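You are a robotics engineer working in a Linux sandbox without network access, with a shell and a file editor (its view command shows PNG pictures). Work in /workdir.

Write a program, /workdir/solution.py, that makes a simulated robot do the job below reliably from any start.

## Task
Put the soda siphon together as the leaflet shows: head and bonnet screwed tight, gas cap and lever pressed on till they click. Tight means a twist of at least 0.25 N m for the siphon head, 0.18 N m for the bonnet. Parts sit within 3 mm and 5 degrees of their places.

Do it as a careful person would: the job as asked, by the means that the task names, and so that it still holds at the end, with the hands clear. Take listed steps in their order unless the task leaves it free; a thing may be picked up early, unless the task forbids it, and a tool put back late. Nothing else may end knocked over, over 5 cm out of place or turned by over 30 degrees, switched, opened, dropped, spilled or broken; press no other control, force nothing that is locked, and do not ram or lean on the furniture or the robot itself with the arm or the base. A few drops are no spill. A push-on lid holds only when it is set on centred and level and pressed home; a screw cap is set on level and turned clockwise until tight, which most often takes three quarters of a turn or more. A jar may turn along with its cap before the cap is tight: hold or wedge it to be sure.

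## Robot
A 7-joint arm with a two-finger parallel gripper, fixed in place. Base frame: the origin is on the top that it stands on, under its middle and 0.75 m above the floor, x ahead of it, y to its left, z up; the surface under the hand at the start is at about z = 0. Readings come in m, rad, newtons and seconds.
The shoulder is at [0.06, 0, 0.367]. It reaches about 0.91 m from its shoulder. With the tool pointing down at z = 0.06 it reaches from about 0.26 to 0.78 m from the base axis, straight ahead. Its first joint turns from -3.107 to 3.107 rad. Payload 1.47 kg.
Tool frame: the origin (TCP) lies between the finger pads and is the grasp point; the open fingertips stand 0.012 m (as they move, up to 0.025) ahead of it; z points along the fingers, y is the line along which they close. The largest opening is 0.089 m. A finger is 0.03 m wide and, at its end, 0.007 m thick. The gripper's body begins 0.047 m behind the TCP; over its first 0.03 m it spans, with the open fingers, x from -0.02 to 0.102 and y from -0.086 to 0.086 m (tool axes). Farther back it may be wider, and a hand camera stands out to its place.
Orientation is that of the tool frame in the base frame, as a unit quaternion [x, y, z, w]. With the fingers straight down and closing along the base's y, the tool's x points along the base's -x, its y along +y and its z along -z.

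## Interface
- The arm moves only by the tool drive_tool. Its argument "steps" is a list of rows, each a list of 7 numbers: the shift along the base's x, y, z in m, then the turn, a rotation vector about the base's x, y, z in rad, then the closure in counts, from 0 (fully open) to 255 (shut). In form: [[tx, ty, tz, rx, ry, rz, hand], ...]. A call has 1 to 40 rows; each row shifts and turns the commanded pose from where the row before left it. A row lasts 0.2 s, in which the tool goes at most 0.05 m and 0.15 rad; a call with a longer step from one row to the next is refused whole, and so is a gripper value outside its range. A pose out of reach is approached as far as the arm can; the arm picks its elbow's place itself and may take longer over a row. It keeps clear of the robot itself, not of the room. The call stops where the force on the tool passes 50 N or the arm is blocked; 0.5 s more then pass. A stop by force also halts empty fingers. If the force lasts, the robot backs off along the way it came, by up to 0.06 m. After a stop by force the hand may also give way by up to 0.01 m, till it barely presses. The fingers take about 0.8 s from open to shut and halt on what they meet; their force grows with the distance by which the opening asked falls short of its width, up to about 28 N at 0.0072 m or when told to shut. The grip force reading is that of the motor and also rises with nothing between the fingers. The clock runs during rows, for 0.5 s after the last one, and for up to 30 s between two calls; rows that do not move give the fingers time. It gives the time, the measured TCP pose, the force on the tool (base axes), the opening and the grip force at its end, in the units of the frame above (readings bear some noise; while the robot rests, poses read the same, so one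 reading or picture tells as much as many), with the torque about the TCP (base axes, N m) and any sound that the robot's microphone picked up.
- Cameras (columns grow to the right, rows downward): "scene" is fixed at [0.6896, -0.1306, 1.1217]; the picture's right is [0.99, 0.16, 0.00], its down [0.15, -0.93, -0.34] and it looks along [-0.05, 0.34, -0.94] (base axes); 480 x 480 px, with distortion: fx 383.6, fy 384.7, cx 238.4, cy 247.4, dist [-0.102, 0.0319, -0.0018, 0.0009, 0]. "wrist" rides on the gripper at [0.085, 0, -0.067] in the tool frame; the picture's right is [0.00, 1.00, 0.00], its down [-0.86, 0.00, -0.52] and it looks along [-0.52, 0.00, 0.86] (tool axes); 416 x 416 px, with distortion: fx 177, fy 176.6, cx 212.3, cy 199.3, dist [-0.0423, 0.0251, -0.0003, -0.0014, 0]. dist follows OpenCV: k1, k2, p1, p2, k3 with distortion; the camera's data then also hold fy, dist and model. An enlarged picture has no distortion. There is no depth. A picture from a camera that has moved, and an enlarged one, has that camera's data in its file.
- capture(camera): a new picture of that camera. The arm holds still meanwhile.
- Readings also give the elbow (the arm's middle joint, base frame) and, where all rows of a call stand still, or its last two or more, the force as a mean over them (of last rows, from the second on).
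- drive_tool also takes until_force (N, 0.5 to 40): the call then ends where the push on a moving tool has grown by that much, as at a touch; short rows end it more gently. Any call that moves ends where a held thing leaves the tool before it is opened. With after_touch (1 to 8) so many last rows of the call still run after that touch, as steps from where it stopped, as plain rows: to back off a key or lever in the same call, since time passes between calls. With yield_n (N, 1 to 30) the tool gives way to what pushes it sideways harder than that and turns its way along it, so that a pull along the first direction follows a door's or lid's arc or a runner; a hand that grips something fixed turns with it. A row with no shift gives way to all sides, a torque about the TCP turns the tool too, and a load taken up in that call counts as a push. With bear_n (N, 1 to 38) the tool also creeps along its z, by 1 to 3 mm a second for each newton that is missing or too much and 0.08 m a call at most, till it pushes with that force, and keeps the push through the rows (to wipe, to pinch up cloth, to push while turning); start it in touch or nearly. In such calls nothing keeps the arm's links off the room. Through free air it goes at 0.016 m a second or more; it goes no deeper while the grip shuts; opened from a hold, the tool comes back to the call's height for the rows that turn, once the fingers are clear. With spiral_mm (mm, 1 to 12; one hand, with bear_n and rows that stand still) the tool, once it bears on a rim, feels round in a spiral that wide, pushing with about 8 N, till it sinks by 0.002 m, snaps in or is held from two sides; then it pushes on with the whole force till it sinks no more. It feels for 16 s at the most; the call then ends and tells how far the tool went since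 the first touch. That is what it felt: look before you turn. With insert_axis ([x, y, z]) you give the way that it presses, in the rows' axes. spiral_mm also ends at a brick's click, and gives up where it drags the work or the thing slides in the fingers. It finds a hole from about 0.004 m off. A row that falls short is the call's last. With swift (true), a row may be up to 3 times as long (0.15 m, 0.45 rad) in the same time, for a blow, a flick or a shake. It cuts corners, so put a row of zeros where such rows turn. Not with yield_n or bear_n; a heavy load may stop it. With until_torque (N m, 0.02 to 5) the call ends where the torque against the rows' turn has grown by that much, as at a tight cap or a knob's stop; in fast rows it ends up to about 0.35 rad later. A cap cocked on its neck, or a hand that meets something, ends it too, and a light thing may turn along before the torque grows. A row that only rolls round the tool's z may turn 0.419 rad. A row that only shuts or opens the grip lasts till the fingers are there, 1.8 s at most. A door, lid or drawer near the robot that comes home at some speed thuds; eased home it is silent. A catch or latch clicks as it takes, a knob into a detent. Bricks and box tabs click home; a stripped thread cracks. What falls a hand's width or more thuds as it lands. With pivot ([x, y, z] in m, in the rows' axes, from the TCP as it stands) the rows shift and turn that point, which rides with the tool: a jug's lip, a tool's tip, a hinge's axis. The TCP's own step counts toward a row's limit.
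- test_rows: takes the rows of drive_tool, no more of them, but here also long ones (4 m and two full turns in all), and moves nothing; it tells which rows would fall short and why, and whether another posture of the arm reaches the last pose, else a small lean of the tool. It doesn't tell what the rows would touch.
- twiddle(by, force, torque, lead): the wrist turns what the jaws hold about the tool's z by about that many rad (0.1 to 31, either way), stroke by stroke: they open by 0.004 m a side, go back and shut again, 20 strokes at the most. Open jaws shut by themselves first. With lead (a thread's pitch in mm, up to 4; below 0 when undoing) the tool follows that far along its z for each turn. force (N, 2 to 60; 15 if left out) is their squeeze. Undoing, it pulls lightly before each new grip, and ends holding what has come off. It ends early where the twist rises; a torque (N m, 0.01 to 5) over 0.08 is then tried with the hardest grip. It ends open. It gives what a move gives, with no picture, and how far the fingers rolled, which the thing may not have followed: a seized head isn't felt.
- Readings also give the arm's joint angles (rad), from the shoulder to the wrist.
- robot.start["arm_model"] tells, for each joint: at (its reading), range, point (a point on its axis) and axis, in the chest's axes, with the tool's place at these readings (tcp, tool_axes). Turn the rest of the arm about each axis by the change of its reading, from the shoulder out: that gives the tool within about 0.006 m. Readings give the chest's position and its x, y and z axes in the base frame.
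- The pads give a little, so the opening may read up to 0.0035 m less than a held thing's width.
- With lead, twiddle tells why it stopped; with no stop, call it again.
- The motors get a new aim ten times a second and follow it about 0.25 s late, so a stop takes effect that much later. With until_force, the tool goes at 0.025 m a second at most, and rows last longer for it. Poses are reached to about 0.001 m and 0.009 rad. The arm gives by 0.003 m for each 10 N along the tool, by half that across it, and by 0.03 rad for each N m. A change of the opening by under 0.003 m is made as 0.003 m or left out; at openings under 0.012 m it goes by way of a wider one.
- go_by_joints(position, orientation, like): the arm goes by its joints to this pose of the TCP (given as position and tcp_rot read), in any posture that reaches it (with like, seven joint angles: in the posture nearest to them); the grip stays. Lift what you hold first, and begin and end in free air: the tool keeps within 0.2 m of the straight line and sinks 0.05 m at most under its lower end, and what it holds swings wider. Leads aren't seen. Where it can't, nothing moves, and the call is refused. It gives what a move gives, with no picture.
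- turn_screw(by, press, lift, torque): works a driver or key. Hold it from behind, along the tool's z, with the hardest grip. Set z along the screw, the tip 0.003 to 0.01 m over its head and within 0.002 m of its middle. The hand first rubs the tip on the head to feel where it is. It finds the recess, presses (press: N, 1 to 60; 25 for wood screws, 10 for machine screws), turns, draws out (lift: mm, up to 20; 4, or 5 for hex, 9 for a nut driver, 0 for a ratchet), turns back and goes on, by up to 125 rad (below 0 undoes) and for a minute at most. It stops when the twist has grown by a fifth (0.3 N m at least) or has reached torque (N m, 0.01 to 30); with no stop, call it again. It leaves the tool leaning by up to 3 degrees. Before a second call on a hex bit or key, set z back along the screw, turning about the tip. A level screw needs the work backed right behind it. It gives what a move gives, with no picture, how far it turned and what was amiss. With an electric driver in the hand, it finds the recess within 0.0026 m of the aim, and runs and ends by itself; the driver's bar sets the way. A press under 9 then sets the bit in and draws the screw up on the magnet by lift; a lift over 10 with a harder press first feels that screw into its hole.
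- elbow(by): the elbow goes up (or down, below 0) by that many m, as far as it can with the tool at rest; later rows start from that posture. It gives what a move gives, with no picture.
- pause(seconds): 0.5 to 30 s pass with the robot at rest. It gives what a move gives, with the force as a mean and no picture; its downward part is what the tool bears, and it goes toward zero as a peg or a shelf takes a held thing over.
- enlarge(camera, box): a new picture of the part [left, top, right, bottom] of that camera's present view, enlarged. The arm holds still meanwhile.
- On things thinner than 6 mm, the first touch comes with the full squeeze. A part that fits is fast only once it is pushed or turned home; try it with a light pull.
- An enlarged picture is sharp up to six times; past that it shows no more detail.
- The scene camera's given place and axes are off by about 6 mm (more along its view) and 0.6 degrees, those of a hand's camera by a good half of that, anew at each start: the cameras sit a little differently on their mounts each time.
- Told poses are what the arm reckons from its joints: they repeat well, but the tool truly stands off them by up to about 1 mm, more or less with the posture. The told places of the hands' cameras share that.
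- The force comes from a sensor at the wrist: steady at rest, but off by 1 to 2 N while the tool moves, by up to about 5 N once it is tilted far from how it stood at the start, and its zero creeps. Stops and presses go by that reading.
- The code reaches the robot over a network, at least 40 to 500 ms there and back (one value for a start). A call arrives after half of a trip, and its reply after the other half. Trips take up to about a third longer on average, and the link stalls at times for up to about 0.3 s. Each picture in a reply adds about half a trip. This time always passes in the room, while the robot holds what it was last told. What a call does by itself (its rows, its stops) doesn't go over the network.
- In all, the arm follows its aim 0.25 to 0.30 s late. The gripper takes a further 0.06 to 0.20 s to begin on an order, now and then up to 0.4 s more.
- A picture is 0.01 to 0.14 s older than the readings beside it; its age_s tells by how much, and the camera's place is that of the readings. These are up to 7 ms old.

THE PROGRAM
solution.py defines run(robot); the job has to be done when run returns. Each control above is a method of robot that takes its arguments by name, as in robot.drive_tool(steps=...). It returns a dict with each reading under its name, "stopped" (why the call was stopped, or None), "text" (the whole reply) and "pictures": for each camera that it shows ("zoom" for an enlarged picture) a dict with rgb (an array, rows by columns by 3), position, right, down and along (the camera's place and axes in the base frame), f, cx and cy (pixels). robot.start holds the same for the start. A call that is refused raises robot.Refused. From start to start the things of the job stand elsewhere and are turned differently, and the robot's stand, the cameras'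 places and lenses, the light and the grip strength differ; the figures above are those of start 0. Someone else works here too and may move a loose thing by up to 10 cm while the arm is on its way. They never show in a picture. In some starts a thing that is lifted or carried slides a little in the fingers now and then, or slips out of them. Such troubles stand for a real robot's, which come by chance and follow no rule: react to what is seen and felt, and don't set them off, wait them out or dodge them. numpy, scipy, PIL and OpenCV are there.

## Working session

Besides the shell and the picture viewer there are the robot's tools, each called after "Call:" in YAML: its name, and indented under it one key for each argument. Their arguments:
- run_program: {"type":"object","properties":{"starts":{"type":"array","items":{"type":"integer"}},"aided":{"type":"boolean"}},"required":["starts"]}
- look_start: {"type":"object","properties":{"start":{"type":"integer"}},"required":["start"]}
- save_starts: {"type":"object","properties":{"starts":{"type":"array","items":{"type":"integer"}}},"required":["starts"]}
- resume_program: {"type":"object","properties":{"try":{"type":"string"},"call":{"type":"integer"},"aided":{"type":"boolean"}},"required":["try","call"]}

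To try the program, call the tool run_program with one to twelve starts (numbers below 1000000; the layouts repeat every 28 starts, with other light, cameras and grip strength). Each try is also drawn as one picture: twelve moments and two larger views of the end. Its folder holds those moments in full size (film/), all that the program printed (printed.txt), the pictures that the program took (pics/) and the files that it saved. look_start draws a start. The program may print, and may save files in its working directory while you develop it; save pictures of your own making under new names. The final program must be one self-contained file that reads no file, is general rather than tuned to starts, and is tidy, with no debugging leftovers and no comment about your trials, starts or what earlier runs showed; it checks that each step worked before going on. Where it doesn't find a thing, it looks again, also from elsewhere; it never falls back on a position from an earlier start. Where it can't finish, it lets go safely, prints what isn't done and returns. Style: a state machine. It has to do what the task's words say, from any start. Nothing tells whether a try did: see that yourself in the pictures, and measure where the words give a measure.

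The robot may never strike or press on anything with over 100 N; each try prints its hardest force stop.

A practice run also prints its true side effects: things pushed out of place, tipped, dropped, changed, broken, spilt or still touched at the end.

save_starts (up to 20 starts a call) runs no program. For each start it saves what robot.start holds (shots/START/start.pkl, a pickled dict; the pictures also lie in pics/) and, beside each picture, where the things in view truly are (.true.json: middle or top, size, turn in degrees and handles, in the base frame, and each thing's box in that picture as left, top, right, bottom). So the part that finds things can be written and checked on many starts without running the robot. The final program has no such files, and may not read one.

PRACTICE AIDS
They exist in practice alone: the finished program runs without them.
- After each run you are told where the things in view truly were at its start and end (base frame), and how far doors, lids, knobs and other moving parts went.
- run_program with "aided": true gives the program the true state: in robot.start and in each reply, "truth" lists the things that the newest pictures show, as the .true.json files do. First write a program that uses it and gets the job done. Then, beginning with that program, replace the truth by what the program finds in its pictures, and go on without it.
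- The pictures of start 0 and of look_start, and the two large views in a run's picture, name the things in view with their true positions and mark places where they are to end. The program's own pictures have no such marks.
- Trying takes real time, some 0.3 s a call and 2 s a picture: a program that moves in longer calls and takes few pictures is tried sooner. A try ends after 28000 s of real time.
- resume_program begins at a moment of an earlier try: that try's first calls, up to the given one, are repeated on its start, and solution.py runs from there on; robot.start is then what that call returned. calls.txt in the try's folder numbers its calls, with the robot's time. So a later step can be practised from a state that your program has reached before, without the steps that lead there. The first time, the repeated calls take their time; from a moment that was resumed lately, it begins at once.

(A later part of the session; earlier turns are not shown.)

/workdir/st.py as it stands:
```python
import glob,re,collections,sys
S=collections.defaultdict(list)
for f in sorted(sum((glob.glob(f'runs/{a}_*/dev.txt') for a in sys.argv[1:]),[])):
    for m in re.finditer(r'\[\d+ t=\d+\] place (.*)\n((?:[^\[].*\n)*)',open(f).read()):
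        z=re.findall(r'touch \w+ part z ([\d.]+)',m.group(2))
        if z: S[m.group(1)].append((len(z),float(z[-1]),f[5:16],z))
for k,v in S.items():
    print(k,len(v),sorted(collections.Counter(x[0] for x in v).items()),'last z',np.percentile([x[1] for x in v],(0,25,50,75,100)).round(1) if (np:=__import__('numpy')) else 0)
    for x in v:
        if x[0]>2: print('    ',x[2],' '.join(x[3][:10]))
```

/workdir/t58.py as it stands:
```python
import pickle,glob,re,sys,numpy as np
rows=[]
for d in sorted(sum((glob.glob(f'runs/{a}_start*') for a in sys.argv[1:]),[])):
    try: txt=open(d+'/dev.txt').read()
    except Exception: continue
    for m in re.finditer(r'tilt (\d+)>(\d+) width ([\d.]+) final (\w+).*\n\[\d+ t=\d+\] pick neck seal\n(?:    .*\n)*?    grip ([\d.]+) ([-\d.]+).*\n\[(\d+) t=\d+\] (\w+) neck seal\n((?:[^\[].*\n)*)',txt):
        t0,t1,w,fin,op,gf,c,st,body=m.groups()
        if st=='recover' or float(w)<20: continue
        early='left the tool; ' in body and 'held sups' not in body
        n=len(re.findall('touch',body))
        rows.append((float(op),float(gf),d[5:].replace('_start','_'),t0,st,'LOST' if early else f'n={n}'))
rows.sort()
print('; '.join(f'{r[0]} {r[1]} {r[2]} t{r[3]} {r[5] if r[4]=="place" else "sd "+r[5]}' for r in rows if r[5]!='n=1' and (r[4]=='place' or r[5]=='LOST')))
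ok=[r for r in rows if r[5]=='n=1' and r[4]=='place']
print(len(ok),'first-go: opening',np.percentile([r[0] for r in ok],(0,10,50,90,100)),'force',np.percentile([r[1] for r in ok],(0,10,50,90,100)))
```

Call:
run_program:
  starts: [79,80,100,59,53,101,102,103,104,105]
  aided: true

```text
start 79: the program ran to its end; ended at 1068 s after 572 calls; force stops 0; side effects: none; picture: runs/043_start79/film.png
truly, at the start (base frame, m): riser tube middle [0.18, 0.176, 0.101], turned 24.0 degrees; neck seal middle [0.57, 0.25, 0.004], turned -61.0 degrees; valve pin middle [0.35, 0.364, 0.021], turned 151.0 degrees; siphon head middle [0.556, 0.355, 0.02], turned -52.0 degrees; bonnet middle [0.443, 0.181, 0.014], turned -132.0 degrees; gas cap middle [0.608, 0.192, 0.008], turned 127.0 degrees; soda lever middle [0.674, 0.207, 0.02], turned -13.0 degrees; siphon bottle middle [0.45, 0.295, 0.088], turned 0.0 degrees; peg board middle [0.236, 0.185, 0.084], turned 24.0 degrees
truly, at the end (base frame, m): valve pin middle [0.45, 0.295, 0.22], turned -171.0 degrees; siphon head middle [0.441, 0.293, 0.182], turned -80.0 degrees; bonnet middle [0.45, 0.294, 0.212], turned -174.0 degrees; gas cap middle [0.487, 0.301, 0.189], turned 137.0 degrees; soda lever middle [0.467, 0.298, 0.236], turned -80.0 degrees; siphon bottle middle [0.45, 0.294, 0.088], turned 0.0 degrees; peg board middle [0.236, 0.185, 0.084], turned 24.0 degrees; leaflet middle [0.604, 0.577, 0.133], turned 14.0 degrees
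siphon head, PICK: it has been moved
siphon head, LOCATE: it is not where it was seen
The siphon is put together.
calls 572 t=1067 cpu 141

start 80: the program ran to its end; ended at 1148 s after 632 calls; force stops 0; side effects: none; picture: runs/043_start80/film.png
truly, at the start (base frame, m): riser tube middle [0.247, 0.271, 0.101], turned -14.0 degrees; neck seal middle [0.329, 0.121, 0.004], turned 147.0 degrees; valve pin middle [0.639, 0.114, 0.021], turned 119.0 degrees; siphon head middle [0.698, 0.272, 0.02], turned 78.0 degrees; bonnet middle [0.807, 0.172, 0.014], turned 99.0 degrees; gas cap middle [0.587, -0.01, 0.008], turned 155.0 degrees; soda lever middle [0.809, 0.312, 0.02], turned 68.0 degrees; siphon bottle middle [0.5, 0.245, 0.088], turned 0.0 degrees; peg board middle [0.297, 0.244, 0.084], turned -14.0 degrees
truly, at the end (base frame, m): valve pin middle [0.5, 0.245, 0.22], turned 30.0 degrees; siphon head middle [0.509, 0.246, 0.182], turned 93.0 degrees; bonnet middle [0.5, 0.245, 0.212], turned -167.0 degrees; gas cap middle [0.462, 0.243, 0.189], turned -23.0 degrees; soda lever middle [0.483, 0.244, 0.236], turned 94.0 degrees; siphon bottle middle [0.5, 0.245, 0.088], turned 0.0 degrees; peg board middle [0.296, 0.243, 0.084], turned -14.0 degrees
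valve spring, LOCATE: it is not where it was seen
The siphon is put together.
calls 632 t=1148 cpu 120

start 100: the program ran to its end; ended at 1094 s after 605 calls; force stops 0; side effects: none; picture: runs/043_start100/film.png
truly, at the start (base frame, m): riser tube middle [0.197, 0.18, 0.101], turned 30.0 degrees; neck seal middle [0.46, 0.377, 0.004], turned -3.0 degrees; valve spring middle [0.316, 0.196, 0.025], turned -65.0 degrees; valve pin middle [0.378, 0.182, 0.021], turned 50.0 degrees; siphon head middle [0.826, 0.14, 0.02], turned -95.0 degrees; bonnet middle [0.501, 0.09, 0.014], turned -49.0 degrees; gas cap middle [0.693, 0.052, 0.008], turned 41.0 degrees; soda lever middle [0.702, 0.255, 0.02], turned -69.0 degrees; siphon bottle middle [0.5, 0.245, 0.088], turned 0.0 degrees; peg board middle [0.252, 0.195, 0.084], turned 30.0 degrees
truly, at the end (base frame, m): valve pin middle [0.499, 0.245, 0.22], turned 142.0 degrees; siphon head middle [0.509, 0.246, 0.182], turned 93.0 degrees; bonnet middle [0.5, 0.245, 0.212], turned -91.0 degrees; gas cap middle [0.462, 0.243, 0.189], turned -138.0 degrees; soda lever middle [0.482, 0.244, 0.236], turned 92.0 degrees; siphon bottle middle [0.5, 0.245, 0.088], turned -1.0 degrees; peg board middle [0.253, 0.195, 0.084], turned 31.0 degrees
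siphon head, PICK: it has been moved
siphon head, LOCATE: it is not where it was seen
gas cap, PICK: the fingers shut to 10.4 mm
The siphon is put together.
calls 605 t=1094 cpu 124

start 59: the program ran to its end; ended at 1165 s after 582 calls; force stops 0; side effects: none; picture: runs/043_start59/film.png
truly, at the start (base frame, m): riser tube middle [0.256, 0.459, 0.101], turned -6.0 degrees; neck seal middle [0.499, 0.179, 0.004], turned 87.0 degrees; valve spring middle [0.456, 0.197, 0.011], turned 117.0 degrees; valve pin middle [0.335, 0.212, 0.021], turned -61.0 degrees; siphon head middle [0.643, 0.377, 0.02], turned 133.0 degrees; bonnet middle [0.589, 0.176, 0.014], turned 131.0 degrees; gas cap middle [0.57, 0.231, 0.008], turned 82.0 degrees; soda lever middle [0.735, 0.252, 0.02], turned 65.0 degrees; siphon bottle middle [0.45, 0.295, 0.088], turned 0.0 degrees
truly, at the end (base frame, m): valve pin middle [0.45, 0.295, 0.22], turned -143.0 degrees; siphon head middle [0.459, 0.297, 0.182], turned 101.0 degrees; bonnet middle [0.45, 0.295, 0.212], turned 134.0 degrees; gas cap middle [0.413, 0.288, 0.189], turned -86.0 degrees; soda lever middle [0.433, 0.292, 0.236], turned 100.0 degrees; siphon bottle middle [0.45, 0.295, 0.088], turned 1.0 degrees; peg board middle [0.309, 0.439, 0.084], turned -6.0 degrees
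neck seal, CHECK: it is not home; off by [ 0.9 -0.5  6. ] mm
The siphon is put together.
calls 582 t=1164 cpu 82

start 53: the program ran to its end; ended at 1023 s after 523 calls; force stops 0; side effects: none; picture: runs/043_start53/film.png
truly, at the start (base frame, m): riser tube middle [0.185, 0.346, 0.101], turned 16.0 degrees; neck seal middle [0.31, 0.171, 0.004], turned 120.0 degrees; valve spring middle [0.434, 0.394, 0.011], turned 66.0 degrees; valve pin middle [0.599, 0.4, 0.021], turned 64.0 degrees; siphon head middle [0.687, 0.38, 0.02], turned 152.0 degrees; bonnet middle [0.442, 0.155, 0.014], turned 163.0 degrees; gas cap middle [0.706, 0.196, 0.008], turned -70.0 degrees; soda lever middle [0.751, 0.091, 0.02], turned -74.0 degrees; peg board middle [0.242, 0.347, 0.084], turned 16.0 degrees; gas cartridge box middle [0.03, 0.645, 0.036], turned 6.0 degrees; siphon bottle middle [0.45, 0.295, 0.088], turned 0.0 degrees
truly, at the end (base frame, m): valve pin middle [0.45, 0.294, 0.22], turned -164.0 degrees; siphon head middle [0.459, 0.297, 0.182], turned 102.0 degrees; bonnet middle [0.45, 0.295, 0.212], turned 173.0 degrees; gas cap middle [0.413, 0.287, 0.189], turned 120.0 degrees; soda lever middle [0.433, 0.291, 0.236], turned 103.0 degrees; siphon bottle middle [0.45, 0.295, 0.088], turned 1.0 degrees; peg board middle [0.242, 0.347, 0.084], turned 16.0 degrees
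siphon head, PLACE: a move was cut short (the held thing left the tool; the commanded pose is now the measured
The siphon is put together.
calls 523 t=1023 cpu 120

start 101: the program ran to its end; ended at 1024 s after 489 calls; force stops 0; side effects: none; picture: runs/043_start101/film.png
truly, at the start (base frame, m): riser tube middle [0.498, 0.525, 0.101], turned -111.0 degrees; neck seal middle [0.236, 0.25, 0.004], turned -55.0 degrees; valve spring middle [0.639, 0.392, 0.011], turned -33.0 degrees; valve pin middle [0.34, 0.337, 0.021], turned 136.0 degrees; siphon head middle [0.254, 0.386, 0.02], turned 45.0 degrees; bonnet middle [0.454, 0.161, 0.014], turned -78.0 degrees; gas cap middle [0.501, 0.189, 0.008], turned 179.0 degrees; soda lever middle [0.228, 0.112, 0.02], turned 98.0 degrees
truly, at the end (base frame, m): valve pin middle [0.384, 0.251, 0.22], turned -126.0 degrees; siphon head middle [0.393, 0.253, 0.182], turned 103.0 degrees; bonnet middle [0.385, 0.251, 0.212], turned -77.0 degrees; gas cap middle [0.347, 0.243, 0.189], turned 12.0 degrees; soda lever middle [0.367, 0.247, 0.236], turned 102.0 degrees; siphon bottle middle [0.385, 0.251, 0.088], turned -135.0 degrees; peg board middle [0.464, 0.479, 0.084], turned -111.0 degrees; leaflet middle [0.313, -0.153, 0.133], turned -128.0 degrees
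The siphon is put together.
calls 489 t=1023 cpu 81

start 102: the program ran to its end; ended at 1075 s after 561 calls; force stops 0; side effects: none; picture: runs/043_start102/film.png
truly, at the start (base frame, m): riser tube middle [0.322, 0.235, 0.101], turned -20.0 degrees; neck seal middle [0.181, -0.038, 0.004], turned 121.0 degrees; valve spring middle [0.427, 0.031, 0.016], turned 119.0 degrees; valve pin middle [0.262, 0.074, 0.021], turned 51.0 degrees; siphon head middle [0.7, -0.383, 0.02], turned -71.0 degrees; bonnet middle [0.514, -0.195, 0.014], turned 35.0 degrees; gas cap middle [0.396, -0.139, 0.008], turned -87.0 degrees; soda lever middle [0.617, -0.027, 0.02], turned 146.0 degrees; siphon bottle middle [0.456, -0.039, 0.088], turned -45.0 degrees
truly, at the end (base frame, m): valve pin middle [0.456, -0.039, 0.22], turned -41.0 degrees; siphon head middle [0.449, -0.034, 0.182], turned -122.0 degrees; bonnet middle [0.457, -0.039, 0.212], turned -42.0 degrees; gas cap middle [0.489, -0.059, 0.189], turned -111.0 degrees; soda lever middle [0.472, -0.048, 0.236], turned -122.0 degrees; siphon bottle middle [0.457, -0.039, 0.088], turned -45.0 degrees; peg board middle [0.369, 0.202, 0.084], turned -20.0 degrees; leaflet middle [0.82, 0.042, 0.133], turned -44.0 degrees
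The siphon is put together.
calls 561 t=1075 cpu 101

start 103: the program ran to its end; ended at 1369 s after 660 calls; force stops 0; side effects: none; picture: runs/043_start103/film.png
truly, at the start (base frame, m): riser tube middle [0.386, 0.365, 0.101], turned 21.0 degrees; neck seal middle [0.547, 0.104, 0.004], turned -55.0 degrees; valve spring middle [0.461, 0.133, 0.011], turned 97.0 degrees; valve pin middle [0.281, 0.285, 0.021], turned -177.0 degrees; siphon head middle [0.75, 0.365, 0.02], turned -122.0 degrees; bonnet middle [0.765, 0.125, 0.014], turned 95.0 degrees; gas cap middle [0.734, 0.256, 0.008], turned -21.0 degrees; soda lever middle [0.595, 0.359, 0.02], turned 157.0 degrees; siphon bottle middle [0.6, 0.245, 0.088], turned 0.0 degrees
truly, at the end (base frame, m): valve pin middle [0.6, 0.246, 0.22], turned -150.0 degrees; siphon head middle [0.609, 0.245, 0.182], turned 89.0 degrees; bonnet middle [0.6, 0.245, 0.212], turned -51.0 degrees; gas cap middle [0.562, 0.246, 0.189], turned -80.0 degrees; soda lever middle [0.582, 0.245, 0.236], turned 90.0 degrees; siphon bottle middle [0.6, 0.245, 0.088], turned 1.0 degrees; peg board middle [0.442, 0.371, 0.084], turned 21.0 degrees; leaflet middle [0.841, 0.566, 0.133], turned 5.0 degrees
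riser tube, PLACE: it has slipped out of the fingers
siphon head, PLACE: a move was cut short (stopped in row 5: the held thing left the tool; the commanded pose i
siphon head, PLACE: a move was cut short (the held thing left the tool; the commanded pose is now the measured
siphon head, PLACE: a move was cut short (the held thing left the tool; the commanded pose is now the measured
The siphon is put together.
calls 660 t=1368 cpu 190

start 104: the program ran to its end; ended at 944 s after 512 calls; force stops 0; side effects: none; picture: runs/043_start104/film.png
truly, at the start (base frame, m): riser tube middle [0.257, 0.131, 0.101], turned -18.0 degrees; neck seal middle [0.473, 0.091, 0.004], turned -76.0 degrees; valve spring middle [0.319, 0.278, 0.011], turned 177.0 degrees; valve pin middle [0.453, 0.136, 0.021], turned 98.0 degrees; siphon head middle [0.653, 0.316, 0.02], turned -56.0 degrees; bonnet middle [0.529, 0.301, 0.014], turned -34.0 degrees; gas cap middle [0.716, 0.146, 0.008], turned -131.0 degrees; soda lever middle [0.799, 0.119, 0.02], turned -150.0 degrees
truly, at the end (base frame, m): valve pin middle [0.55, 0.195, 0.22], turned -90.0 degrees; siphon head middle [0.559, 0.193, 0.182], turned 81.0 degrees; bonnet middle [0.55, 0.195, 0.212], turned 45.0 degrees; gas cap middle [0.512, 0.201, 0.189], turned 45.0 degrees; soda lever middle [0.532, 0.197, 0.236], turned 83.0 degrees; siphon bottle middle [0.55, 0.195, 0.088], turned 1.0 degrees; peg board middle [0.305, 0.1, 0.084], turned -18.0 degrees
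The siphon is put together.
calls 512 t=944 cpu 82

start 105: the program ran to its end; ended at 1231 s after 673 calls; force stops 0; side effects: none; picture: runs/043_start105/film.png
truly, at the start (base frame, m): riser tube middle [0.207, 0.378, 0.101], turned 32.0 degrees; neck seal middle [0.318, 0.229, 0.004], turned -100.0 degrees; valve spring middle [0.213, 0.211, 0.011], turned -178.0 degrees; valve pin middle [0.343, 0.121, 0.021], turned 78.0 degrees; siphon head middle [0.646, 0.139, 0.02], turned -66.0 degrees; bonnet middle [0.261, 0.248, 0.014], turned 101.0 degrees; gas cap middle [0.478, 0.181, 0.008], turned -156.0 degrees; soda lever middle [0.667, 0.434, 0.02], turned -20.0 degrees; peg board middle [0.262, 0.394, 0.084], turned 32.0 degrees; gas cartridge box middle [0.03, 0.645, 0.036], turned 6.0 degrees
truly, at the end (base frame, m): valve pin middle [0.451, 0.295, 0.22], turned 95.0 degrees; siphon head middle [0.459, 0.298, 0.182], turned 108.0 degrees; bonnet middle [0.45, 0.295, 0.212], turned 103.0 degrees; gas cap middle [0.414, 0.284, 0.189], turned 41.0 degrees; soda lever middle [0.433, 0.289, 0.236], turned 108.0 degrees; siphon bottle middle [0.45, 0.295, 0.088], turned 1.0 degrees; peg board middle [0.262, 0.394, 0.084], turned 32.0 degrees; leaflet middle [0.669, 0.615, 0.133], turned -4.0 degrees
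soda lever, PLACE: a move was cut short (the held thing left the tool; the commanded pose is now the measured 
soda lever, SET_DOWN: a move was cut short (the held thing left the tool; the commanded pose is now the measur
soda lever, SET_DOWN: a move was cut short (the held thing left the tool; the commanded pose is now the measur
The siphon is put together.
calls 673 t=1230 cpu 154
```

```bash
cd /workdir && cp -r src src_v11 && python3 st.py 043 2>&1 | tail -30; python3 t58.py 043 2>&1 | tail -20; grep -n -A40 "place neck seal" runs/043_start59/dev.txt | head -90
```

```text
riser tube 10 [(1, 10)] last z [19.5 21.  21.2 21.8 96.4]
neck seal 11 [(1, 8), (2, 1), (8, 1), (10, 1)] last z [172.5 173.1 174.1 175.6 178.4]
     043_start10 184.1 183.8 183.6 183.2 183.9 181.1 184.5 182.8 181.6 174.5
     043_start59 184.1 183.6 183.4 183.5 183.6 183.3 183.1 178.4
siphon head 10 [(1, 8), (2, 1), (5, 1)] last z [161.5 162.  163.  163.9 166.5]
     043_start10 167.7 167.5 168.2 167.5 162.0
valve spring 10 [(1, 9), (5, 1)] last z [196.5 196.7 196.8 197.2 197.5]
     043_start10 210.3 210.6 210.4 210.8 196.7
valve pin 10 [(1, 10)] last z [197.8 198.  198.6 199.1 199.9]
bonnet 10 [(1, 9), (2, 1)] last z [201.4 202.2 203.2 204.1 204.7]
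gas cap 10 [(1, 5), (2, 2), (3, 1), (7, 1), (8, 1)] last z [180.5 181.2 182.  183.  183.5]
     043_start10 192.1 191.9 192.1 191.3 191.4 191.9 183.5
     043_start10 190.8 191.2 182.1
     043_start80 191.6 192.4 191.4 191.4 191.3 190.4 190.8 182.7
soda lever 10 [(1, 9), (2, 1)] last z [216.6 217.1 217.4 217.8 219.4]
24.4 1.8 043_105 t0 n=2; 24.4 3.2 043_100 t0 n=10; 24.6 2.1 043_59 t0 n=8
8 first-go: opening [23.9  23.97 24.3  24.86 25.  ] force [1.1  1.1  1.5  1.93 2.  ]
28:[102 t=214] place neck seal
29-    held sups [0.52, 0.65, 0.4, 0.4] open 24.6 moved [ 0.3 -0.1 -0.6] before: err [ 0.2 -0.5 -0.1] lean 0.4/0 after: err [ 0.5 -0.5 -0.7] lean 0.4/0
30-    touch True part z 184.1 tool [449.7 295.9 212.2] F [ 0.  -0.1  0.1]
31-    touch True part z 183.6 tool [450.2 296.2 211.7] F [ 0.1 -0.1 -0.1]
32-    touch True part z 183.4 tool [450.7 296.2 211.5] F [ 0.2  0.1 -0.4]
33-    touch True part z 183.5 tool [450.9 296.3 211.6] F [ 0.1 -0.2 -0.3]
34-    touch True part z 183.6 tool [449.1 296.6 211.7] F [-0.3  0.1  0.8]
35-    touch True part z 183.3 tool [449.1 296.7 211.4] F [-0.3  0.5  0.1]
36-    touch True part z 183.1 tool [450.9 294.9 211.2] F [ 0.2 -0.1  0.1]
37-    touch True part z 178.4 tool [451.  295.1 206.5] F [-0.1  0.1  0.7]
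38-[136 t=259] tamp neck seal
39-    touch True  tool [450.7 296.2 214.7] F [0.  0.  0.5]
40-[142 t=268] let_go neck seal
41-[144 t=271] check neck seal
42-    check neck seal sup 0.71 moved [-0.4 -0.   6. ] yaw 0.1 err [-0.1  0.2  0. ] lean 0.1/13
43-neck seal, CHECK: it is not home; off by [ 0.9 -0.5  6. ] mm
44-[150 t=280] recover neck seal
45-[150 t=280] plan neck seal
46-    tilt 0>0 width 26.0 final False goal [ 90.  389.2   0. ]
47-[150 t=280] pick neck seal
48-    pre-grasp sup 0.44 moved [ 0.1 -0.4 -0.1] err [-0.  -0.2 -0.1] lean 0.1/13
49-    grip 25.7 3.2 F [-0.1 -0.1  0.2]
50-[157 t=296] set_down neck seal
51-    held sups [0.46, 0.46, 0.24, 0.26] open 25.7 moved [ 0.2  0.  -0.1] before: err [-0.1  1.2 -0.4] lean 0.3/12 after: err [ 0.1  1.2 -0.5] lean 0.3/12
52-    touch True part z -1.6 tool [ 89.1 389.4  25.2] F [-0.1 -0.1  0. ]
53-[170 t=315] locate neck seal
54-    located sup 0.84  err [ 0.2 -0.   0. ] lean 0.1/0
55-[176 t=324] plan neck seal
56-    tilt 0>0 width 26.0 final True goal [450.  295.6 174. ]
57-[176 t=324] pick neck seal
58-    pre-grasp sup 0.85 moved [ 0.3 -0.2 -0.1] err [ 0.6 -0.3 -0.1] lean 0.1/0
59-    grip 24.2 1.7 F [0.1 0.2 0.4]
60:[183 t=339] place neck seal
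61-    held sups [0.66, 0.69, 0.27, 0.43] open 24.2 moved [ 0.1 -0.  -1.2] before: err [-0.   0.4  0.5] lean 0.1/0 after: err [ 0.   0.4 -0.6] lean 0.1/0
62-    touch True part z 176.8 tool [450.4 295.7 204.7] F [ 0.1 -0.2  0. ]
63-[197 t=358] tamp neck seal
64-    touch True  tool [450.  296.1 207.1] F [-0.2  0.   0.7]
65-[202 t=366] let_go neck seal
66-[204 t=370] check neck seal
67-    check neck seal sup 0.85 moved [-0.5 -0.3  0.7] yaw -0.1 err [0.1 0.4 0.7] lean 0.0/0
68-[210 t=379] locate siphon head
69-    located sup 0.94  err [-0.3  0.9 -0.1] lean 89.9/90 yaw -0.5
70-[217 t=391] plan siphon head
71-    tilt 19>76 width 21.6 final False goal [456.   49.7  12. ]
72-[217 t=391] pick siphon head
73-    pre-grasp sup 0.71 moved [ 0.7  0.1 -0.1] err [ 0.3  1.  -0.2] lean 89.9/90 yaw -0.3
74-    grip 21.8 25.2 F [-0.2  0.  -0.1]
75-[225 t=410] set_down siphon head
76-    held sups [0.64, 0.6, 0.37, 0.23] open 21.8 moved [-0.2  0.2 -0.2] before: err [-0.9 -0.1  0.6] lean 28.9/29 yaw 0.2 after: err [-1.2  0.1  0.4] lean 28.7/29 yaw 0.2
77-    touch True part z 10.6 tool [454.1  54.1  64.9] F [-0.5  0.   0.7]
78-[239 t=434] locate siphon head
79-    located sup 0.70  err [-0.4 -0.2  0.1] lean 0.2/0 yaw -0.2
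80-[246 t=445] plan siphon head
81-    tilt 0>0 width 43.6 final True goal [450.  295.2 157. ]
82-[246 t=445] pick siphon head
83-    pre-grasp sup 0.82 moved [ 0.4 -0.6  0. ] err [ 0.  -0.8  0.2] lean 0.1/0 yaw -0.3
84-    grip 44.1 25.6 F [-0.3 -0.1 -0.1]
85-[253 t=460] place siphon head
86-    held sups [0.85, 0.79, 0.57, 0.48] open 44.1 moved [-0.2 -0.2 -0.7] before: err [-0.4 -0.7  0.3] lean 0.3/0 yaw 0.2 after: err [-0.6 -0.9 -0.4] lean 0.3/0 yaw 0.5
87-    touch True part z 162.1 tool [450.6 295.3 199. ] F [-0.4 -0.5  0.4]
88-[263 t=482] screw siphon head
89-    roll 5.69 q7 2.676 part z 159.2 F [-0.2  0.7  6.1] T [-0.1, 0.12, 0.06] 
90-    grip 44.1 20.8 F [ 0.5 -0.3  0.1]
91-    roll 3.22 q7 2.717 part z 157.7 F [ 0.4 -1.7  6.3] T [-0.13, 0.06, 0.06] 
92-    grip 44.1 25.8 F [ 0.  -0.2  0.1]
93-    roll 3.17 q7 2.73 part z 156.4 F [ 0.2 -0.5  3.7] T [-0.15, 0.1, -0.02] 
94-    grip 44.1 20.9 F [ 1.  -0.7 -0.4]
95-    roll 3.15 q7 2.704 part z 154.9 F [ 1.7 -1.5  3.8] T [-0.1, 0.11, 0.06] 
96-    grip 44.1 20.9 F [ 1.2 -0.9  0.4]
97-    roll 3.15 q7 0.476 part z 153.9 F [ 0.7  0.7 -0.1] T [-0.03, 0.03, -0.01] stopped in row 18: the torque grew by the amount asked; the 
98-    roll 2.37 q7 0.511 part z 154.2 F [-0.6  0.2  0.1] T [-0.05, -0.14, 0.05] stopped in row 3: the torque grew by the amount asked; the c
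99-[305 t=610] let_go siphon head
100-[308 t=614] check siphon head
```

```bash
cd /workdir && cat src/a_base.py src/b_sight.py
```

```text
"""Puts the soda siphon together as its leaflet shows.

The hand camera finds every part by its colour and outline. A part that lies, or stands where
the hand cannot come straight down on it, is first stood on a free spot of the table. Each part
is then set in its place by touch, screwed or pressed home, and checked by sight.
Lengths are in metres, except in the shape tables, which are in millimetres.
"""
from dataclasses import dataclass
from enum import Enum, auto
from functools import cached_property, lru_cache, partial
from itertools import islice, product
from operator import itemgetter

import cv2
import numpy as np
from scipy.ndimage import maximum_filter
from scipy.optimize import least_squares
from scipy.spatial.transform import Rotation

MM = 0.001
X, Y, UP = np.eye(3)
first = itemgetter(0)


class Setback(Exception):
    """A step did not work out; the state machine recovers and goes on with `then`, if given."""

    def __init__(self, reason, then=None):
        super().__init__(reason)
        self.then = then


# ----------------------------------------------------------------------------- poses

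def frame(rotation=np.eye(3), position=(0, 0, 0)):
    pose = np.eye(4)
    pose[:3, :3], pose[:3, 3] = rotation, position
    return pose


def shift(vector):
    return frame(position=vector)


def turn(rotation_vector):
    return frame(Rotation.from_rotvec(rotation_vector).as_matrix())


def inverse(pose):
    return frame(pose[:3, :3].T, -pose[:3, :3].T @ pose[:3, 3])


def placed(pose, points):
    return points @ pose[:3, :3].T + pose[:3, 3]


def raised(pose, height):
    return shift(UP * height) @ pose


def at_height(pose, height):
    return raised(pose, height - pose[2, 3])


def about(centre, motion):
    return shift(centre) @ motion @ shift(-centre)


def turn_between(start, end):
    return Rotation.from_matrix(end[:3, :3] @ start[:3, :3].T).as_rotvec()


def wrapped(angle):
    return (angle + np.pi) % (2 * np.pi) - np.pi


def heading(vector):
    return np.arctan2(vector[1], vector[0])


def level(angle):
    return np.array([np.cos(angle), np.sin(angle), 0.0])


def lean(pose):
    """Angle between the pose's z axis and the vertical."""
    return np.arccos(np.clip(pose[2, 2], -1, 1))


def flat_distance(a, b):
    return np.hypot(a[0] - b[0], a[1] - b[1])


def looking(position, direction, tilt=0.0):
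    """Tool pointing down, its camera looking along the heading `direction`."""
    return shift(position) @ turn(UP * direction) @ turn(Y * (np.pi - tilt))


# ----------------------------------------------------------------------------- shapes
# A shape is a list of convex pieces; a piece is a pair of end faces with matching corners.

def rod(start, end, radius, end_radius=None, sides=32):
    start, end = np.array(start, float), np.array(end, float)
    axis = (end - start) / np.linalg.norm(end - start)
    angles = np.arange(sides)[:, None] * 2 * np.pi / sides
    circle = np.cos(angles) * np.cross(Y, axis) + np.sin(angles) * Y
    return np.array([start + radius * circle, end + (end_radius or radius) * circle]) * MM


def drum(low, high, radius, top_radius=None, x=0, y=0, sides=32):
    return rod((x, y, low), (x, y, high), radius, top_radius, sides)


def box(xs, ys, zs):
    corners = [(xs[0], ys[0]), (xs[1], ys[0]), (xs[1], ys[1]), (xs[0], ys[1])]
    return np.array([[(x, y, z) for x, y in corners] for z in zs]) * MM


def skin(piece, spacing):
    """Points spread over the surface of a piece."""
    def spread(a, b):
        return np.linspace(a, b, int(np.linalg.norm(b - a, axis=-1).max() / spacing) + 2)

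    rims = np.concatenate(spread(piece, np.roll(piece, 1, axis=1))[:-1], axis=1)
    faces = spread(rims, rims.mean(axis=1, keepdims=True))
    points = np.concatenate([spread(*rims).reshape(-1, 3), faces.reshape(-1, 3)])
    return points[np.unique(np.round(points / spacing * 1.5), axis=0, return_index=True)[1]]


@dataclass
class Hold:
    """Section of a part that the fingers can take: round, or flat if `facings` are given."""
    low: float
    high: float
    radius: float
    x: float = 0.0
    facings: tuple = ()     # turns about the axis from a grip that shuts along the part's y


@dataclass(eq=False)
class Thing:
    """Shape with its z along the axis and its origin in the middle of the underside."""
    name: str
    colours: tuple
    pieces: list
    rings: tuple = ()       # circular edges that show from above: height and radius
    mouth: float = 0.0      # radius of the opening in its underside
    rests: tuple = (-UP,)   # directions that can point down when it lies still
    holds: tuple = ()
    grip: float = 0.0       # height of the fingertips in a straight grip from above
    squeeze: float = 8.0    # by how much less than its width the fingers are asked to open
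    round: bool = True
    ends: float = 0.0       # radius of its end faces, if it can be taken by those

    def __post_init__(self):
        self.corners = np.concatenate([piece.reshape(-1, 3) for piece in self.pieces])
        low, high = self.corners.min(axis=0), self.corners.max(axis=0)
        self.middle = (low + high) / 2
        self.size = np.linalg.norm(self.corners - self.middle, axis=1).max()
        self.girth = max((hold.radius for hold in self.holds if not hold.facings), default=0)
        self.turn_step = np.clip(self.girth * MM / self.size, np.pi / 36, np.pi / 12)

    @cached_property
    def surface(self):
        return np.concatenate([skin(piece, 4 * MM) for piece in self.pieces])

    def slants(self):
        """Directions all round, any of which may point down when it leans on something."""
        step = 1.5 * self.turn_step
        return [level(around) * np.sin(tilt) - UP * np.cos(tilt)
                for tilt in np.arange(step, np.pi - 0.01, step)
                for around in ([0] if self.round else np.arange(0, 2 * np.pi, step / np.sin(tilt)))]

    def resting(self, down, yaw, spot):
        """Pose in which it rests, `down` pointing down, with its middle over `spot`."""
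        down = np.array(down) / np.linalg.norm(down)
        axis = np.cross(down, -UP) if abs(down[2]) < 1 else X
        pose = turn(UP * yaw) @ turn(axis / np.linalg.norm(axis) * np.arccos(-down[2]))
        middle = placed(pose, self.middle)
        return shift(spot - np.array([*middle[:2], self.foot(pose)])) @ pose

    def foot(self, pose):
        return placed(pose, self.corners)[:, 2].min()


@lru_cache(maxsize=None)
def disc(radius):
    return Thing("opening", ("black",), [drum(0, 0.01, radius)])


RISER = Thing(
    "riser tube", ("grey",),
    [drum(0, 150, 4), drum(150, 153, 13), drum(153, 163.5, 6), drum(163.5, 166, 6, 4)],
    rings=((166, 2.8), (153, 13)), rests=((1, 0, -0.06),),
    holds=(Hold(153, 164, 6), Hold(95, 150, 4)), grip=155)
SEAL = Thing(
    "neck seal", ("grey", "black"), [drum(0, 8, 12.8)], rings=((8, 6.7),), rests=(-UP, X),
    holds=(Hold(0, 8, 13),), grip=1.8, squeeze=2.2, ends=13)
HEAD = Thing(
    "siphon head", ("red", "brass"),
    [drum(0, 29, 21.8), drum(29, 33, 21), drum(33, 36, 13.6), drum(36, 54, 10.8),
     box((15, 45), (-6.2, 6.2), (18.2, 24.8)), drum(24.8, 36.5, 4.6, x=38),
     rod((-15, 0, 26), (-47.3, 0, 28.8), 5), rod((-47.3, 0, 28.8), (-59.3, 0, 12.5), 5)],
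    rings=((54, 10.8),), mouth=16,
    rests=(-UP, (-0.19, 1, 0), (-0.19, -1, 0), UP, (0.32, 0.82, 0.47), (0.32, -0.82, 0.47)),
    holds=(Hold(0, 29, 21.8), Hold(36, 54, 10.8)), grip=12, round=False)
SPRING = Thing(
    "valve spring", ("grey",), [drum(0, 22, 5.9)], rings=((21.5, 4.2),), rests=(-UP, X),
    holds=(Hold(0, 22, 5.8),), grip=14, squeeze=2.6, ends=4)
PIN = Thing(
    "valve pin", ("brass",),
    [drum(0, 14, 2.9), drum(14, 22, 8), drum(22, 39, 3.5), drum(39, 42, 3.5, 1.8)],
    rings=((42, 1.8),), rests=(-UP, X), holds=(Hold(22, 39, 3.4), Hold(14, 22, 8)), grip=25,
    ends=1)
BONNET = Thing(
    "bonnet", ("grey", "black"), [drum(0, 27, 15.1)],
    rings=((27, 4.3), (27, 15.1)), mouth=11, rests=(-UP, X, UP),
    holds=(Hold(0, 27, 15.4),), grip=9, ends=15)
CAP = Thing(
    "gas cap", ("blue",), [drum(0, 14, 9), drum(14, 15, 9, 8)], mouth=6,
    rests=(-UP, X, UP), holds=(Hold(0, 15, 9),), grip=9, ends=9)
LEVER = Thing(
    "soda lever", ("blue",),
    [drum(0, 12.6, 19.4), box((-16.5, -7.7), (-8, 8), (12.6, 33)),
     box((-16.8, 12.3), (-4.9, 4.9), (27, 31)),
     placed(shift((0.0123, 0, 0.029)) @ turn(Y * -0.22), box((0, 43), (-6.4, 6.4), (-2, 2)))],
    mouth=16,
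    rests=(-UP, (-0.03, 0.88, 0.47), (-0.03, -0.88, 0.47), (-0.1, 0, 0.99), (-0.99, 0, 0.14)),
    holds=(Hold(16, 26, 8, -12, (0, 180)), Hold(0, 12.6, 19.4), Hold(30, 37, 6.4, 32, (0, 180)),
           Hold(30, 41, 35.6, 19, (90, 270))), grip=14.5, round=False)
PARTS = (RISER, SEAL, HEAD, SPRING, PIN, BONNET, CAP, LEVER)

BORE = disc(9.2)
HOLDER = Thing("holder", (), [drum(5, 26, 72, sides=6)])
POST = Thing("post", (), [drum(14, 168, 14, x=-55, y=15)])
BOTTLE = Thing(
    "bottle", ("brown", "red"),
    [box((-75, 75), (-75, 75), (0, 5)), *HOLDER.pieces, drum(26, 35, 49, sides=6),
     drum(35, 140, 40), drum(140, 152, 33), drum(152, 171, 15)])
BOARD = Thing(
    "peg board", ("brown",),
    [box((-85, 85), (-45, 45), (0, 14)), *POST.pieces, drum(14, 24, 3.5), drum(14, 31, 10, x=52)])
SIPHON = Thing("finished siphon", (), [drum(0, 245, 72)])
WALL = Thing("wall", (), [box((-1000, 0), (-3000, 3000), (0, 2000))])
STAND = Thing("robot's stand", (), [drum(0, 70, 112), drum(102, 450, 68, x=60)])
SHELF = box((-160, 138), (-131, 216), (70, 102))    # the stand's top, which overhangs the table


# ----------------------------------------------------------------------------- sight

def ramp(value, low, high):
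    return np.clip((value - low) / (high - low), 0, 1)


def tint_of(rgb):
    """Log red/green and blue/green ratios, which shadows hardly change."""
    logs = np.log(rgb + 6)
    return logs[..., [0, 2]] - logs[..., [1]]


class Eye:
    """What is learnt about the hand camera: the table's tint in it and its mounting error."""

    def __init__(self):
        self.table_tint = None
        self.mount_error = np.zeros(6)

    def learn_tint(self, views):
        tints = np.concatenate([tint_of(view.rgb[::4, ::4]).reshape(-1, 2) for view in views])
        wooden = (tints[:, 1] < -0.18) & (tints[:, 0] < -tints[:, 1])
        self.table_tint = np.median(tints[wooden] if wooden.any() else tints, axis=0)


class View:
    """One undistorted picture of the hand camera."""

    def __init__(self, picture, eye):
        self.rgb = cv2.GaussianBlur(picture["rgb"].astype(np.float32), (0, 0), 0.8)
        axes = np.array([picture["right"], picture["down"], picture["along"]]).T
        self.told = frame(Rotation.from_matrix(axes).as_matrix(), picture["position"])
        self.focal, self.centre = picture["f"], np.array([picture["cx"], picture["cy"]])
        self.width, self.eye, self.classes = self.rgb.shape[1], eye, None

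    @property
    def pose(self):
        return self.told @ shift(self.eye.mount_error[:3]) @ turn(self.eye.mount_error[3:])

    def pixels(self, local):
        return local[..., :2] / np.maximum(local[..., 2:], MM) * self.focal + self.centre

    def project(self, points):
        return self.pixels(placed(inverse(self.pose), points))

    def shows(self, pixels, border=0):
        return ((pixels >= border) & (pixels <= self.width - 1 - border)).all(axis=-1)

    def colour(self, names):
        """How well each pixel matches any of the named colours, from 0 to 1."""
        if self.classes is None:
            tint = tint_of(self.rgb) - self.eye.table_tint
            warm, rosy = tint @ (0.49, -0.87), tint @ (0.87, 0.49)
            red, blue = ramp(rosy, 0.26, 0.40), ramp(warm, -0.45, -0.60)
            brown = ramp(rosy, 0.03, 0.08) * (1 - red)
            brass = ramp(rosy, -0.04, -0.12) * ramp(warm, 0.08, 0.25)
            grey = ramp(warm, -0.05, -0.17) * (1 - blue) * ramp(rosy, 0.10, 0.05)
            table = ramp(np.abs(rosy), 0.08, 0.05) * ramp(warm, -0.12, -0.06)
            shade = self.rgb.mean(axis=2)
            classes = dict(red=red, blue=blue, brown=brown, brass=brass, grey=grey, table=table,
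                           black=ramp(shade / np.median(shade), 0.55, 0.35))
            self.classes = {name: (255 * share).astype(np.uint8) for name, share in classes.items()}
        return np.minimum(sum(self.classes[name] / np.float32(255) for name in names), 1)


def sample(image, pixels):
    pixels = pixels.astype(np.float32)
    return cv2.remap(image, pixels[..., 0], pixels[..., 1], cv2.INTER_LINEAR,
                     borderMode=cv2.BORDER_REPLICATE)


def mosaic(views, colours, points):
    """A colour's strength at a grid of points in each view; NaN where a view misses them."""
    layers = []
    for view in views:
        pixels = view.project(points)
        layers.append(np.where(view.shows(pixels), sample(view.colour(colours), pixels), np.nan))
    return np.array(layers)


def mean_seen(layers):
    return np.nansum(layers, axis=0) / np.maximum(np.isfinite(layers).sum(axis=0), 1)


def ground_grid(centre, reach, step, height):
    offsets = np.arange(-reach, reach + step / 2, step)
    xs, ys = np.meshgrid(centre[0] + offsets, centre[1] + offsets, indexing="ij")
    return np.dstack([xs, ys, np.full_like(xs, height)])


def ring_mean(image, inner, outer):
    """Mean over a ring round every cell; the radii are in cells."""
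    offsets = np.arange(-int(outer) - 1, int(outer) + 2)
    radii = np.hypot(*np.meshgrid(offsets, offsets))
    kernel = ((radii >= inner) & (radii <= outer)).astype(float)
    return cv2.filter2D(image, -1, kernel / kernel.sum())


def peaks(score, points, least, apart):
    """Points at the score's local maxima, the best first."""
    cells = np.argwhere((score == maximum_filter(score, apart)) & (score > least))
    return [points[i, j] for i, j in sorted(cells, key=lambda cell: -score[tuple(cell)])]


def filled(polygons, size):
    mask = np.zeros((size, size), np.uint8)
    for polygon in polygons:
        corners = cv2.convexHull(np.round(polygon.reshape(-1, 2) * 16).astype(np.int32))
        cv2.fillConvexPoly(mask, corners, 1, shift=4)
    return mask


def template(mask, gap=0):
    """Filter that responds to a patch of this shape with nothing round it, beyond a blurred gap."""
    inner, outer = (cv2.dilate(mask, np.ones((2 * width + 1,) * 2, np.uint8))
                    for width in (gap, gap + 3))
    return mask / mask.sum() - (0.8 + 0.7 * gap) * (outer - inner) / (outer - inner).sum()


def distinct(options, count):
    """The best of (score, pose) options that are turned well apart from each other."""
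    chosen = []
    for score, pose in sorted(options, key=first, reverse=True):
        if all(np.linalg.norm(turn_between(pose, other)) > 0.6 for _, other in chosen):
            chosen.append((score, pose))
    return chosen[:count]


def outline(thing, pose, view):
    """Visible edge points of a thing, in its own frame, with their normals in the picture."""
    to_camera = inverse(view.pose) @ pose
    polygons = [view.pixels(placed(to_camera, piece.reshape(-1, 3))) for piece in thing.pieces]
    loops = []
    for piece, polygon in zip(thing.pieces, polygons):
        hull = cv2.convexHull(polygon.astype(np.float32), returnPoints=False).ravel()
        loops.append((piece.reshape(-1, 3)[hull], polygons))
    for height, radius in thing.rings:
        if inverse(to_camera)[2, 3] > height * MM:
            nearer = [polygon for piece, polygon in zip(thing.pieces, polygons)
                      if piece[..., 2].min() > (height - 0.1) * MM]
            loops.append((drum(height, height + 1, radius)[0], nearer))
    points, normals = [], []
    for loop, covering in loops:
        loop = np.vstack([loop, loop[:1]])
        pixels = view.pixels(placed(to_camera, loop))
        sides = np.diff(pixels, axis=0)
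        lengths = np.linalg.norm(sides, axis=1) + 1e-9
        ends = np.cumsum(lengths)
        marks = np.arange(0.5, ends[-1], np.clip(ends[-1] / 40, 2, 6))
        side = np.searchsorted(ends, marks)
        back = ((ends[side] - marks) / lengths[side])[:, None]
        normal = sides[side, ::-1] * (1, -1) / lengths[side, None]
        beside = pixels[side + 1] - sides[side] * back + 2.5 * normal
        keep = view.shows(beside, 4)
        columns, rows = np.round(beside[keep]).astype(int).T
        keep[keep] = filled(covering, view.width)[rows, columns] == 0
        points.append((loop[side + 1] * (1 - back) + loop[side] * back)[keep])
        normals.append(normal[keep])
    return np.concatenate(points), np.concatenate(normals)


def nearest_edges(view, pixels, normals, reach):
    """Offset along each normal to the clearest edge within reach, and that edge's contrast."""
    steps = np.arange(-np.ceil(reach) - 1.5, np.ceil(reach) + 1.6, 0.5)
    profile = sample(view.rgb, pixels[:, None] + normals[:, None] * steps[:, None])
    ahead, behind = profile[:, 4:], profile[:, :-4]
    shade = ahead.sum(axis=2, keepdims=True) + behind.sum(axis=2, keepdims=True) + 150
    change = (ahead - behind) * 6 / shade
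    tone = (ahead + behind + 50) * 3 / shade
    brightening = change.mean(axis=2, keepdims=True)
    contrast = np.sqrt(((change - tone * brightening) ** 2).sum(axis=2)
                       + 0.2 * brightening[..., 0] ** 2)
    steps = steps[2:-2]
    best = (contrast * np.exp(-0.5 * (steps / reach) ** 2))[:, 1:-1].argmax(axis=1) + 1
    before, peak, after = (contrast[np.arange(len(best)), best + i] for i in (-1, 0, 1))
    nudge = (after - before) / np.maximum(2 * (2 * peak - before - after), 1e-6)
    return steps[best] + 0.5 * np.clip(nudge, -1, 1), peak


def fit(thing, guess, views, doubt, reach=2 * MM, above=-1.0, axes=np.eye(3), centre=None):
    """Moves the thing's outline onto the edges in the views.

    `doubt` is the guess's uncertainty in three shifts along `axes` and three turns about
    `centre`; edges lower than `above` are taken as hidden. Returns the pose and the share of
    the outline that lies on edges.
    """
    centre = placed(guess, thing.middle) if centre is None else centre
    prior, change, pose, support = 1 / np.square(doubt), np.zeros(6), guess, 0.0
    for search in reach * np.array([1, 1, 0.7, 0.5, 0.3, 0.1, 0.1]):
        rows, misses, weights, matched = [], [], [], []
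        for view in views:
            points, normals = outline(thing, pose, view)
            points = placed(pose, points)
            points, normals = points[points[:, 2] > above], normals[points[:, 2] > above]
            if len(points) < 8:
                continue
            local = placed(inverse(view.pose), points)
            pixel_size = local[:, 2].mean() / view.focal
            noise = np.hypot(0.3 * MM, 0.6 * pixel_size)
            offsets, contrast = nearest_edges(view, view.pixels(local), normals,
                                              max(search, 2.5 * noise) / pixel_size)
            miss = offsets * pixel_size
            pull = np.c_[normals, -(normals * local[:, :2]).sum(axis=1) / local[:, 2]]
            pull = pull @ view.pose[:3, :3].T
            rows.append(np.c_[pull @ axes, np.cross(points - centre, pull) @ axes])
            misses.append(miss)
            trust = ramp(contrast, 0.015, 0.06) / (1 + (miss / max(search / 2, noise)) ** 2)
            weights.append(trust * 25 / len(points) / noise ** 2)
            matched.append(np.mean((np.abs(miss) < 1.5 * noise) * ramp(contrast, 0.015, 0.04)))
        if not rows:
            return guess, 0.0
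        rows, misses, weights = map(np.concatenate, (rows, misses, weights))
        change += np.linalg.solve(rows.T @ (rows * weights[:, None]) + np.diag(prior),
                                  rows.T @ (weights * misses) - prior * change)
        pose = shift(axes @ change[:3]) @ about(centre, turn(axes @ change[3:])) @ guess
        support = np.mean(matched)
    return pose, support


def guesses(thing, down, views, spot, radius):
    """Poses resting on one side near `spot`, by how well its colour fills their silhouettes."""
    cell = min(thing.size / 12, 3 * MM)
    shifts = ground_grid((0, 0), radius, cell, 0)
    yaws = [0] if thing.round and abs(down[2]) == 1 else np.arange(0, 6.28, thing.turn_step)
    poses = [thing.resting(down, yaw, spot) for yaw in yaws]
    half = int(1.5 * (thing.size + radius) / cell) + 6
    scores = np.zeros((len(poses), *shifts.shape[:2]))
    for view in views:
        camera = inverse(view.pose)
        scale = placed(camera, spot)[2] / view.focal / cell
        origin = view.project(spot) * scale - half
        colour = cv2.GaussianBlur(view.colour(thing.colours), (0, 0), 0.5 / scale)
        window = cv2.warpAffine(colour, np.c_[np.eye(2) * scale, -origin], (2 * half, 2 * half))
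        moves = (view.project(spot + shifts) - view.project(spot)) * scale
        for score, pose in zip(scores, poses):
            polygons = [view.pixels(placed(camera @ pose, piece)).reshape(-1, 2) * scale - origin
                        for piece in thing.pieces]
            corner = np.floor(np.concatenate(polygons).min(axis=0)) - 5
            size = int((np.concatenate(polygons) - corner).max()) + 6
            inside = filled([polygon - corner for polygon in polygons], size)
            match = cv2.filter2D(window, -1, template(inside, 1), anchor=(0, 0),
                                 borderType=cv2.BORDER_CONSTANT)
            score += sample(match, corner + moves) / len(views)
    found = [(score.max(), shift(shifts.reshape(-1, 3)[score.argmax()]) @ pose)
             for score, pose in zip(scores, poses)]
    return distinct(found, 2)


def mouth_shown(thing, pose, views):
    """Over 1 if the views that face the underside show the opening in it, under 1 if not."""
    cameras = [placed(inverse(pose), view.pose[:3, 3]) for view in views]
    facing = [view for view, camera in zip(views, cameras)
              if camera[2] < -0.25 * np.linalg.norm(camera)]
    if not thing.mouth or not facing:
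        return 1.0
    return 0.4 + 1.6 * fit(disc(thing.mouth), pose, facing, np.repeat([0.3 * MM, 1e-4], 3), MM)[1]


def trust(thing, doubted, upright, pose):
    """Weight of a pose; it falls with each of the doubted (thing, pose) pairs that it is like."""
    doubts = sum(other is thing and np.linalg.norm(placed(other_pose - pose, thing.middle)) < 0.015
                 and other_pose[:3, 2] @ pose[:3, 2] > 0.7 for other, other_pose in doubted)
    return 0.7 ** doubts * (upright if lean(pose) < 0.1 else 1)


def recognise(thing, views, spot, radius, belief, leaning=False):
    """A score from 0 to 1 and the pose of the thing near `spot`, on a surface of that height.

    It is taken to rest on one of its sides, or else to be `leaning` in any way. Rival poses
    are weighed by the function `belief`.
    """
    downs = [] if not views else thing.slants() if leaning else thing.rests
    options = [(likeness, guess, down) for down in downs
               for likeness, guess in guesses(thing, down, views, spot, radius) if likeness > 0.15]
    sightings = [(0.0, np.eye(4))]
    for likeness, guess, down in sorted(options, key=first, reverse=True)[:10]:
        tilt, lift = (0.2, 5) if leaning else (0.01 if abs(down[2]) == 1 else 0.06, 1)
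        pose, support = fit(thing, guess, views, (5 * MM, 5 * MM, lift * MM, tilt, tilt, 0.2),
                            reach=np.clip(thing.size / 8, 2 * MM, 6 * MM))
        score = mouth_shown(thing, pose, views) * np.sqrt(likeness) * support
        foot = thing.foot(pose)
        sightings.append((0.65 * score, raised(pose, max(0, -foot))) if leaning
                         else (score, raised(pose, spot[2] - foot)))
    return max(sightings, key=lambda seen: seen[0] * belief(seen[1]))


def calibrate(eye, views, spot):
    """Finds the bottle's bore in each view and, from how they agree, the camera's mounting.

    Returns the middle of the bore, or None if the views do not agree on one.
    """
    sightings = []
    for view in views:
        likeness, guess = guesses(BORE, -UP, [view], spot, 0.025)[0]
        if likeness > 0.4:
            pose, _ = fit(BORE, guess, [view], (3 * MM, 3 * MM, 1e-5, 1e-5, 1e-5, 1e-5), MM)
            sightings.append((view, view.project(pose[:3, 3])))
    if len(sightings) < 0.7 * len(views):
        return None

    def misses(unknowns):
        eye.mount_error = unknowns[:6] * np.repeat([2.5 * MM, 0.005], 3)
        bore = spot + unknowns[6:] * (0.02, 0.02, 0.5 * MM)
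        off = [(view.project(bore) - pixel) * np.linalg.norm(view.told[:3, 3] - bore) / view.focal
               for view, pixel in sightings]
        return np.r_[np.ravel(off) / (0.2 * MM), unknowns]

    solution = least_squares(misses, np.zeros(9), loss="soft_l1", f_scale=2).x
    agreed = np.median(np.abs(misses(solution)[:-9])) < 3
    return spot + solution[6:] * (0.02, 0.02, 0) if agreed else None
```

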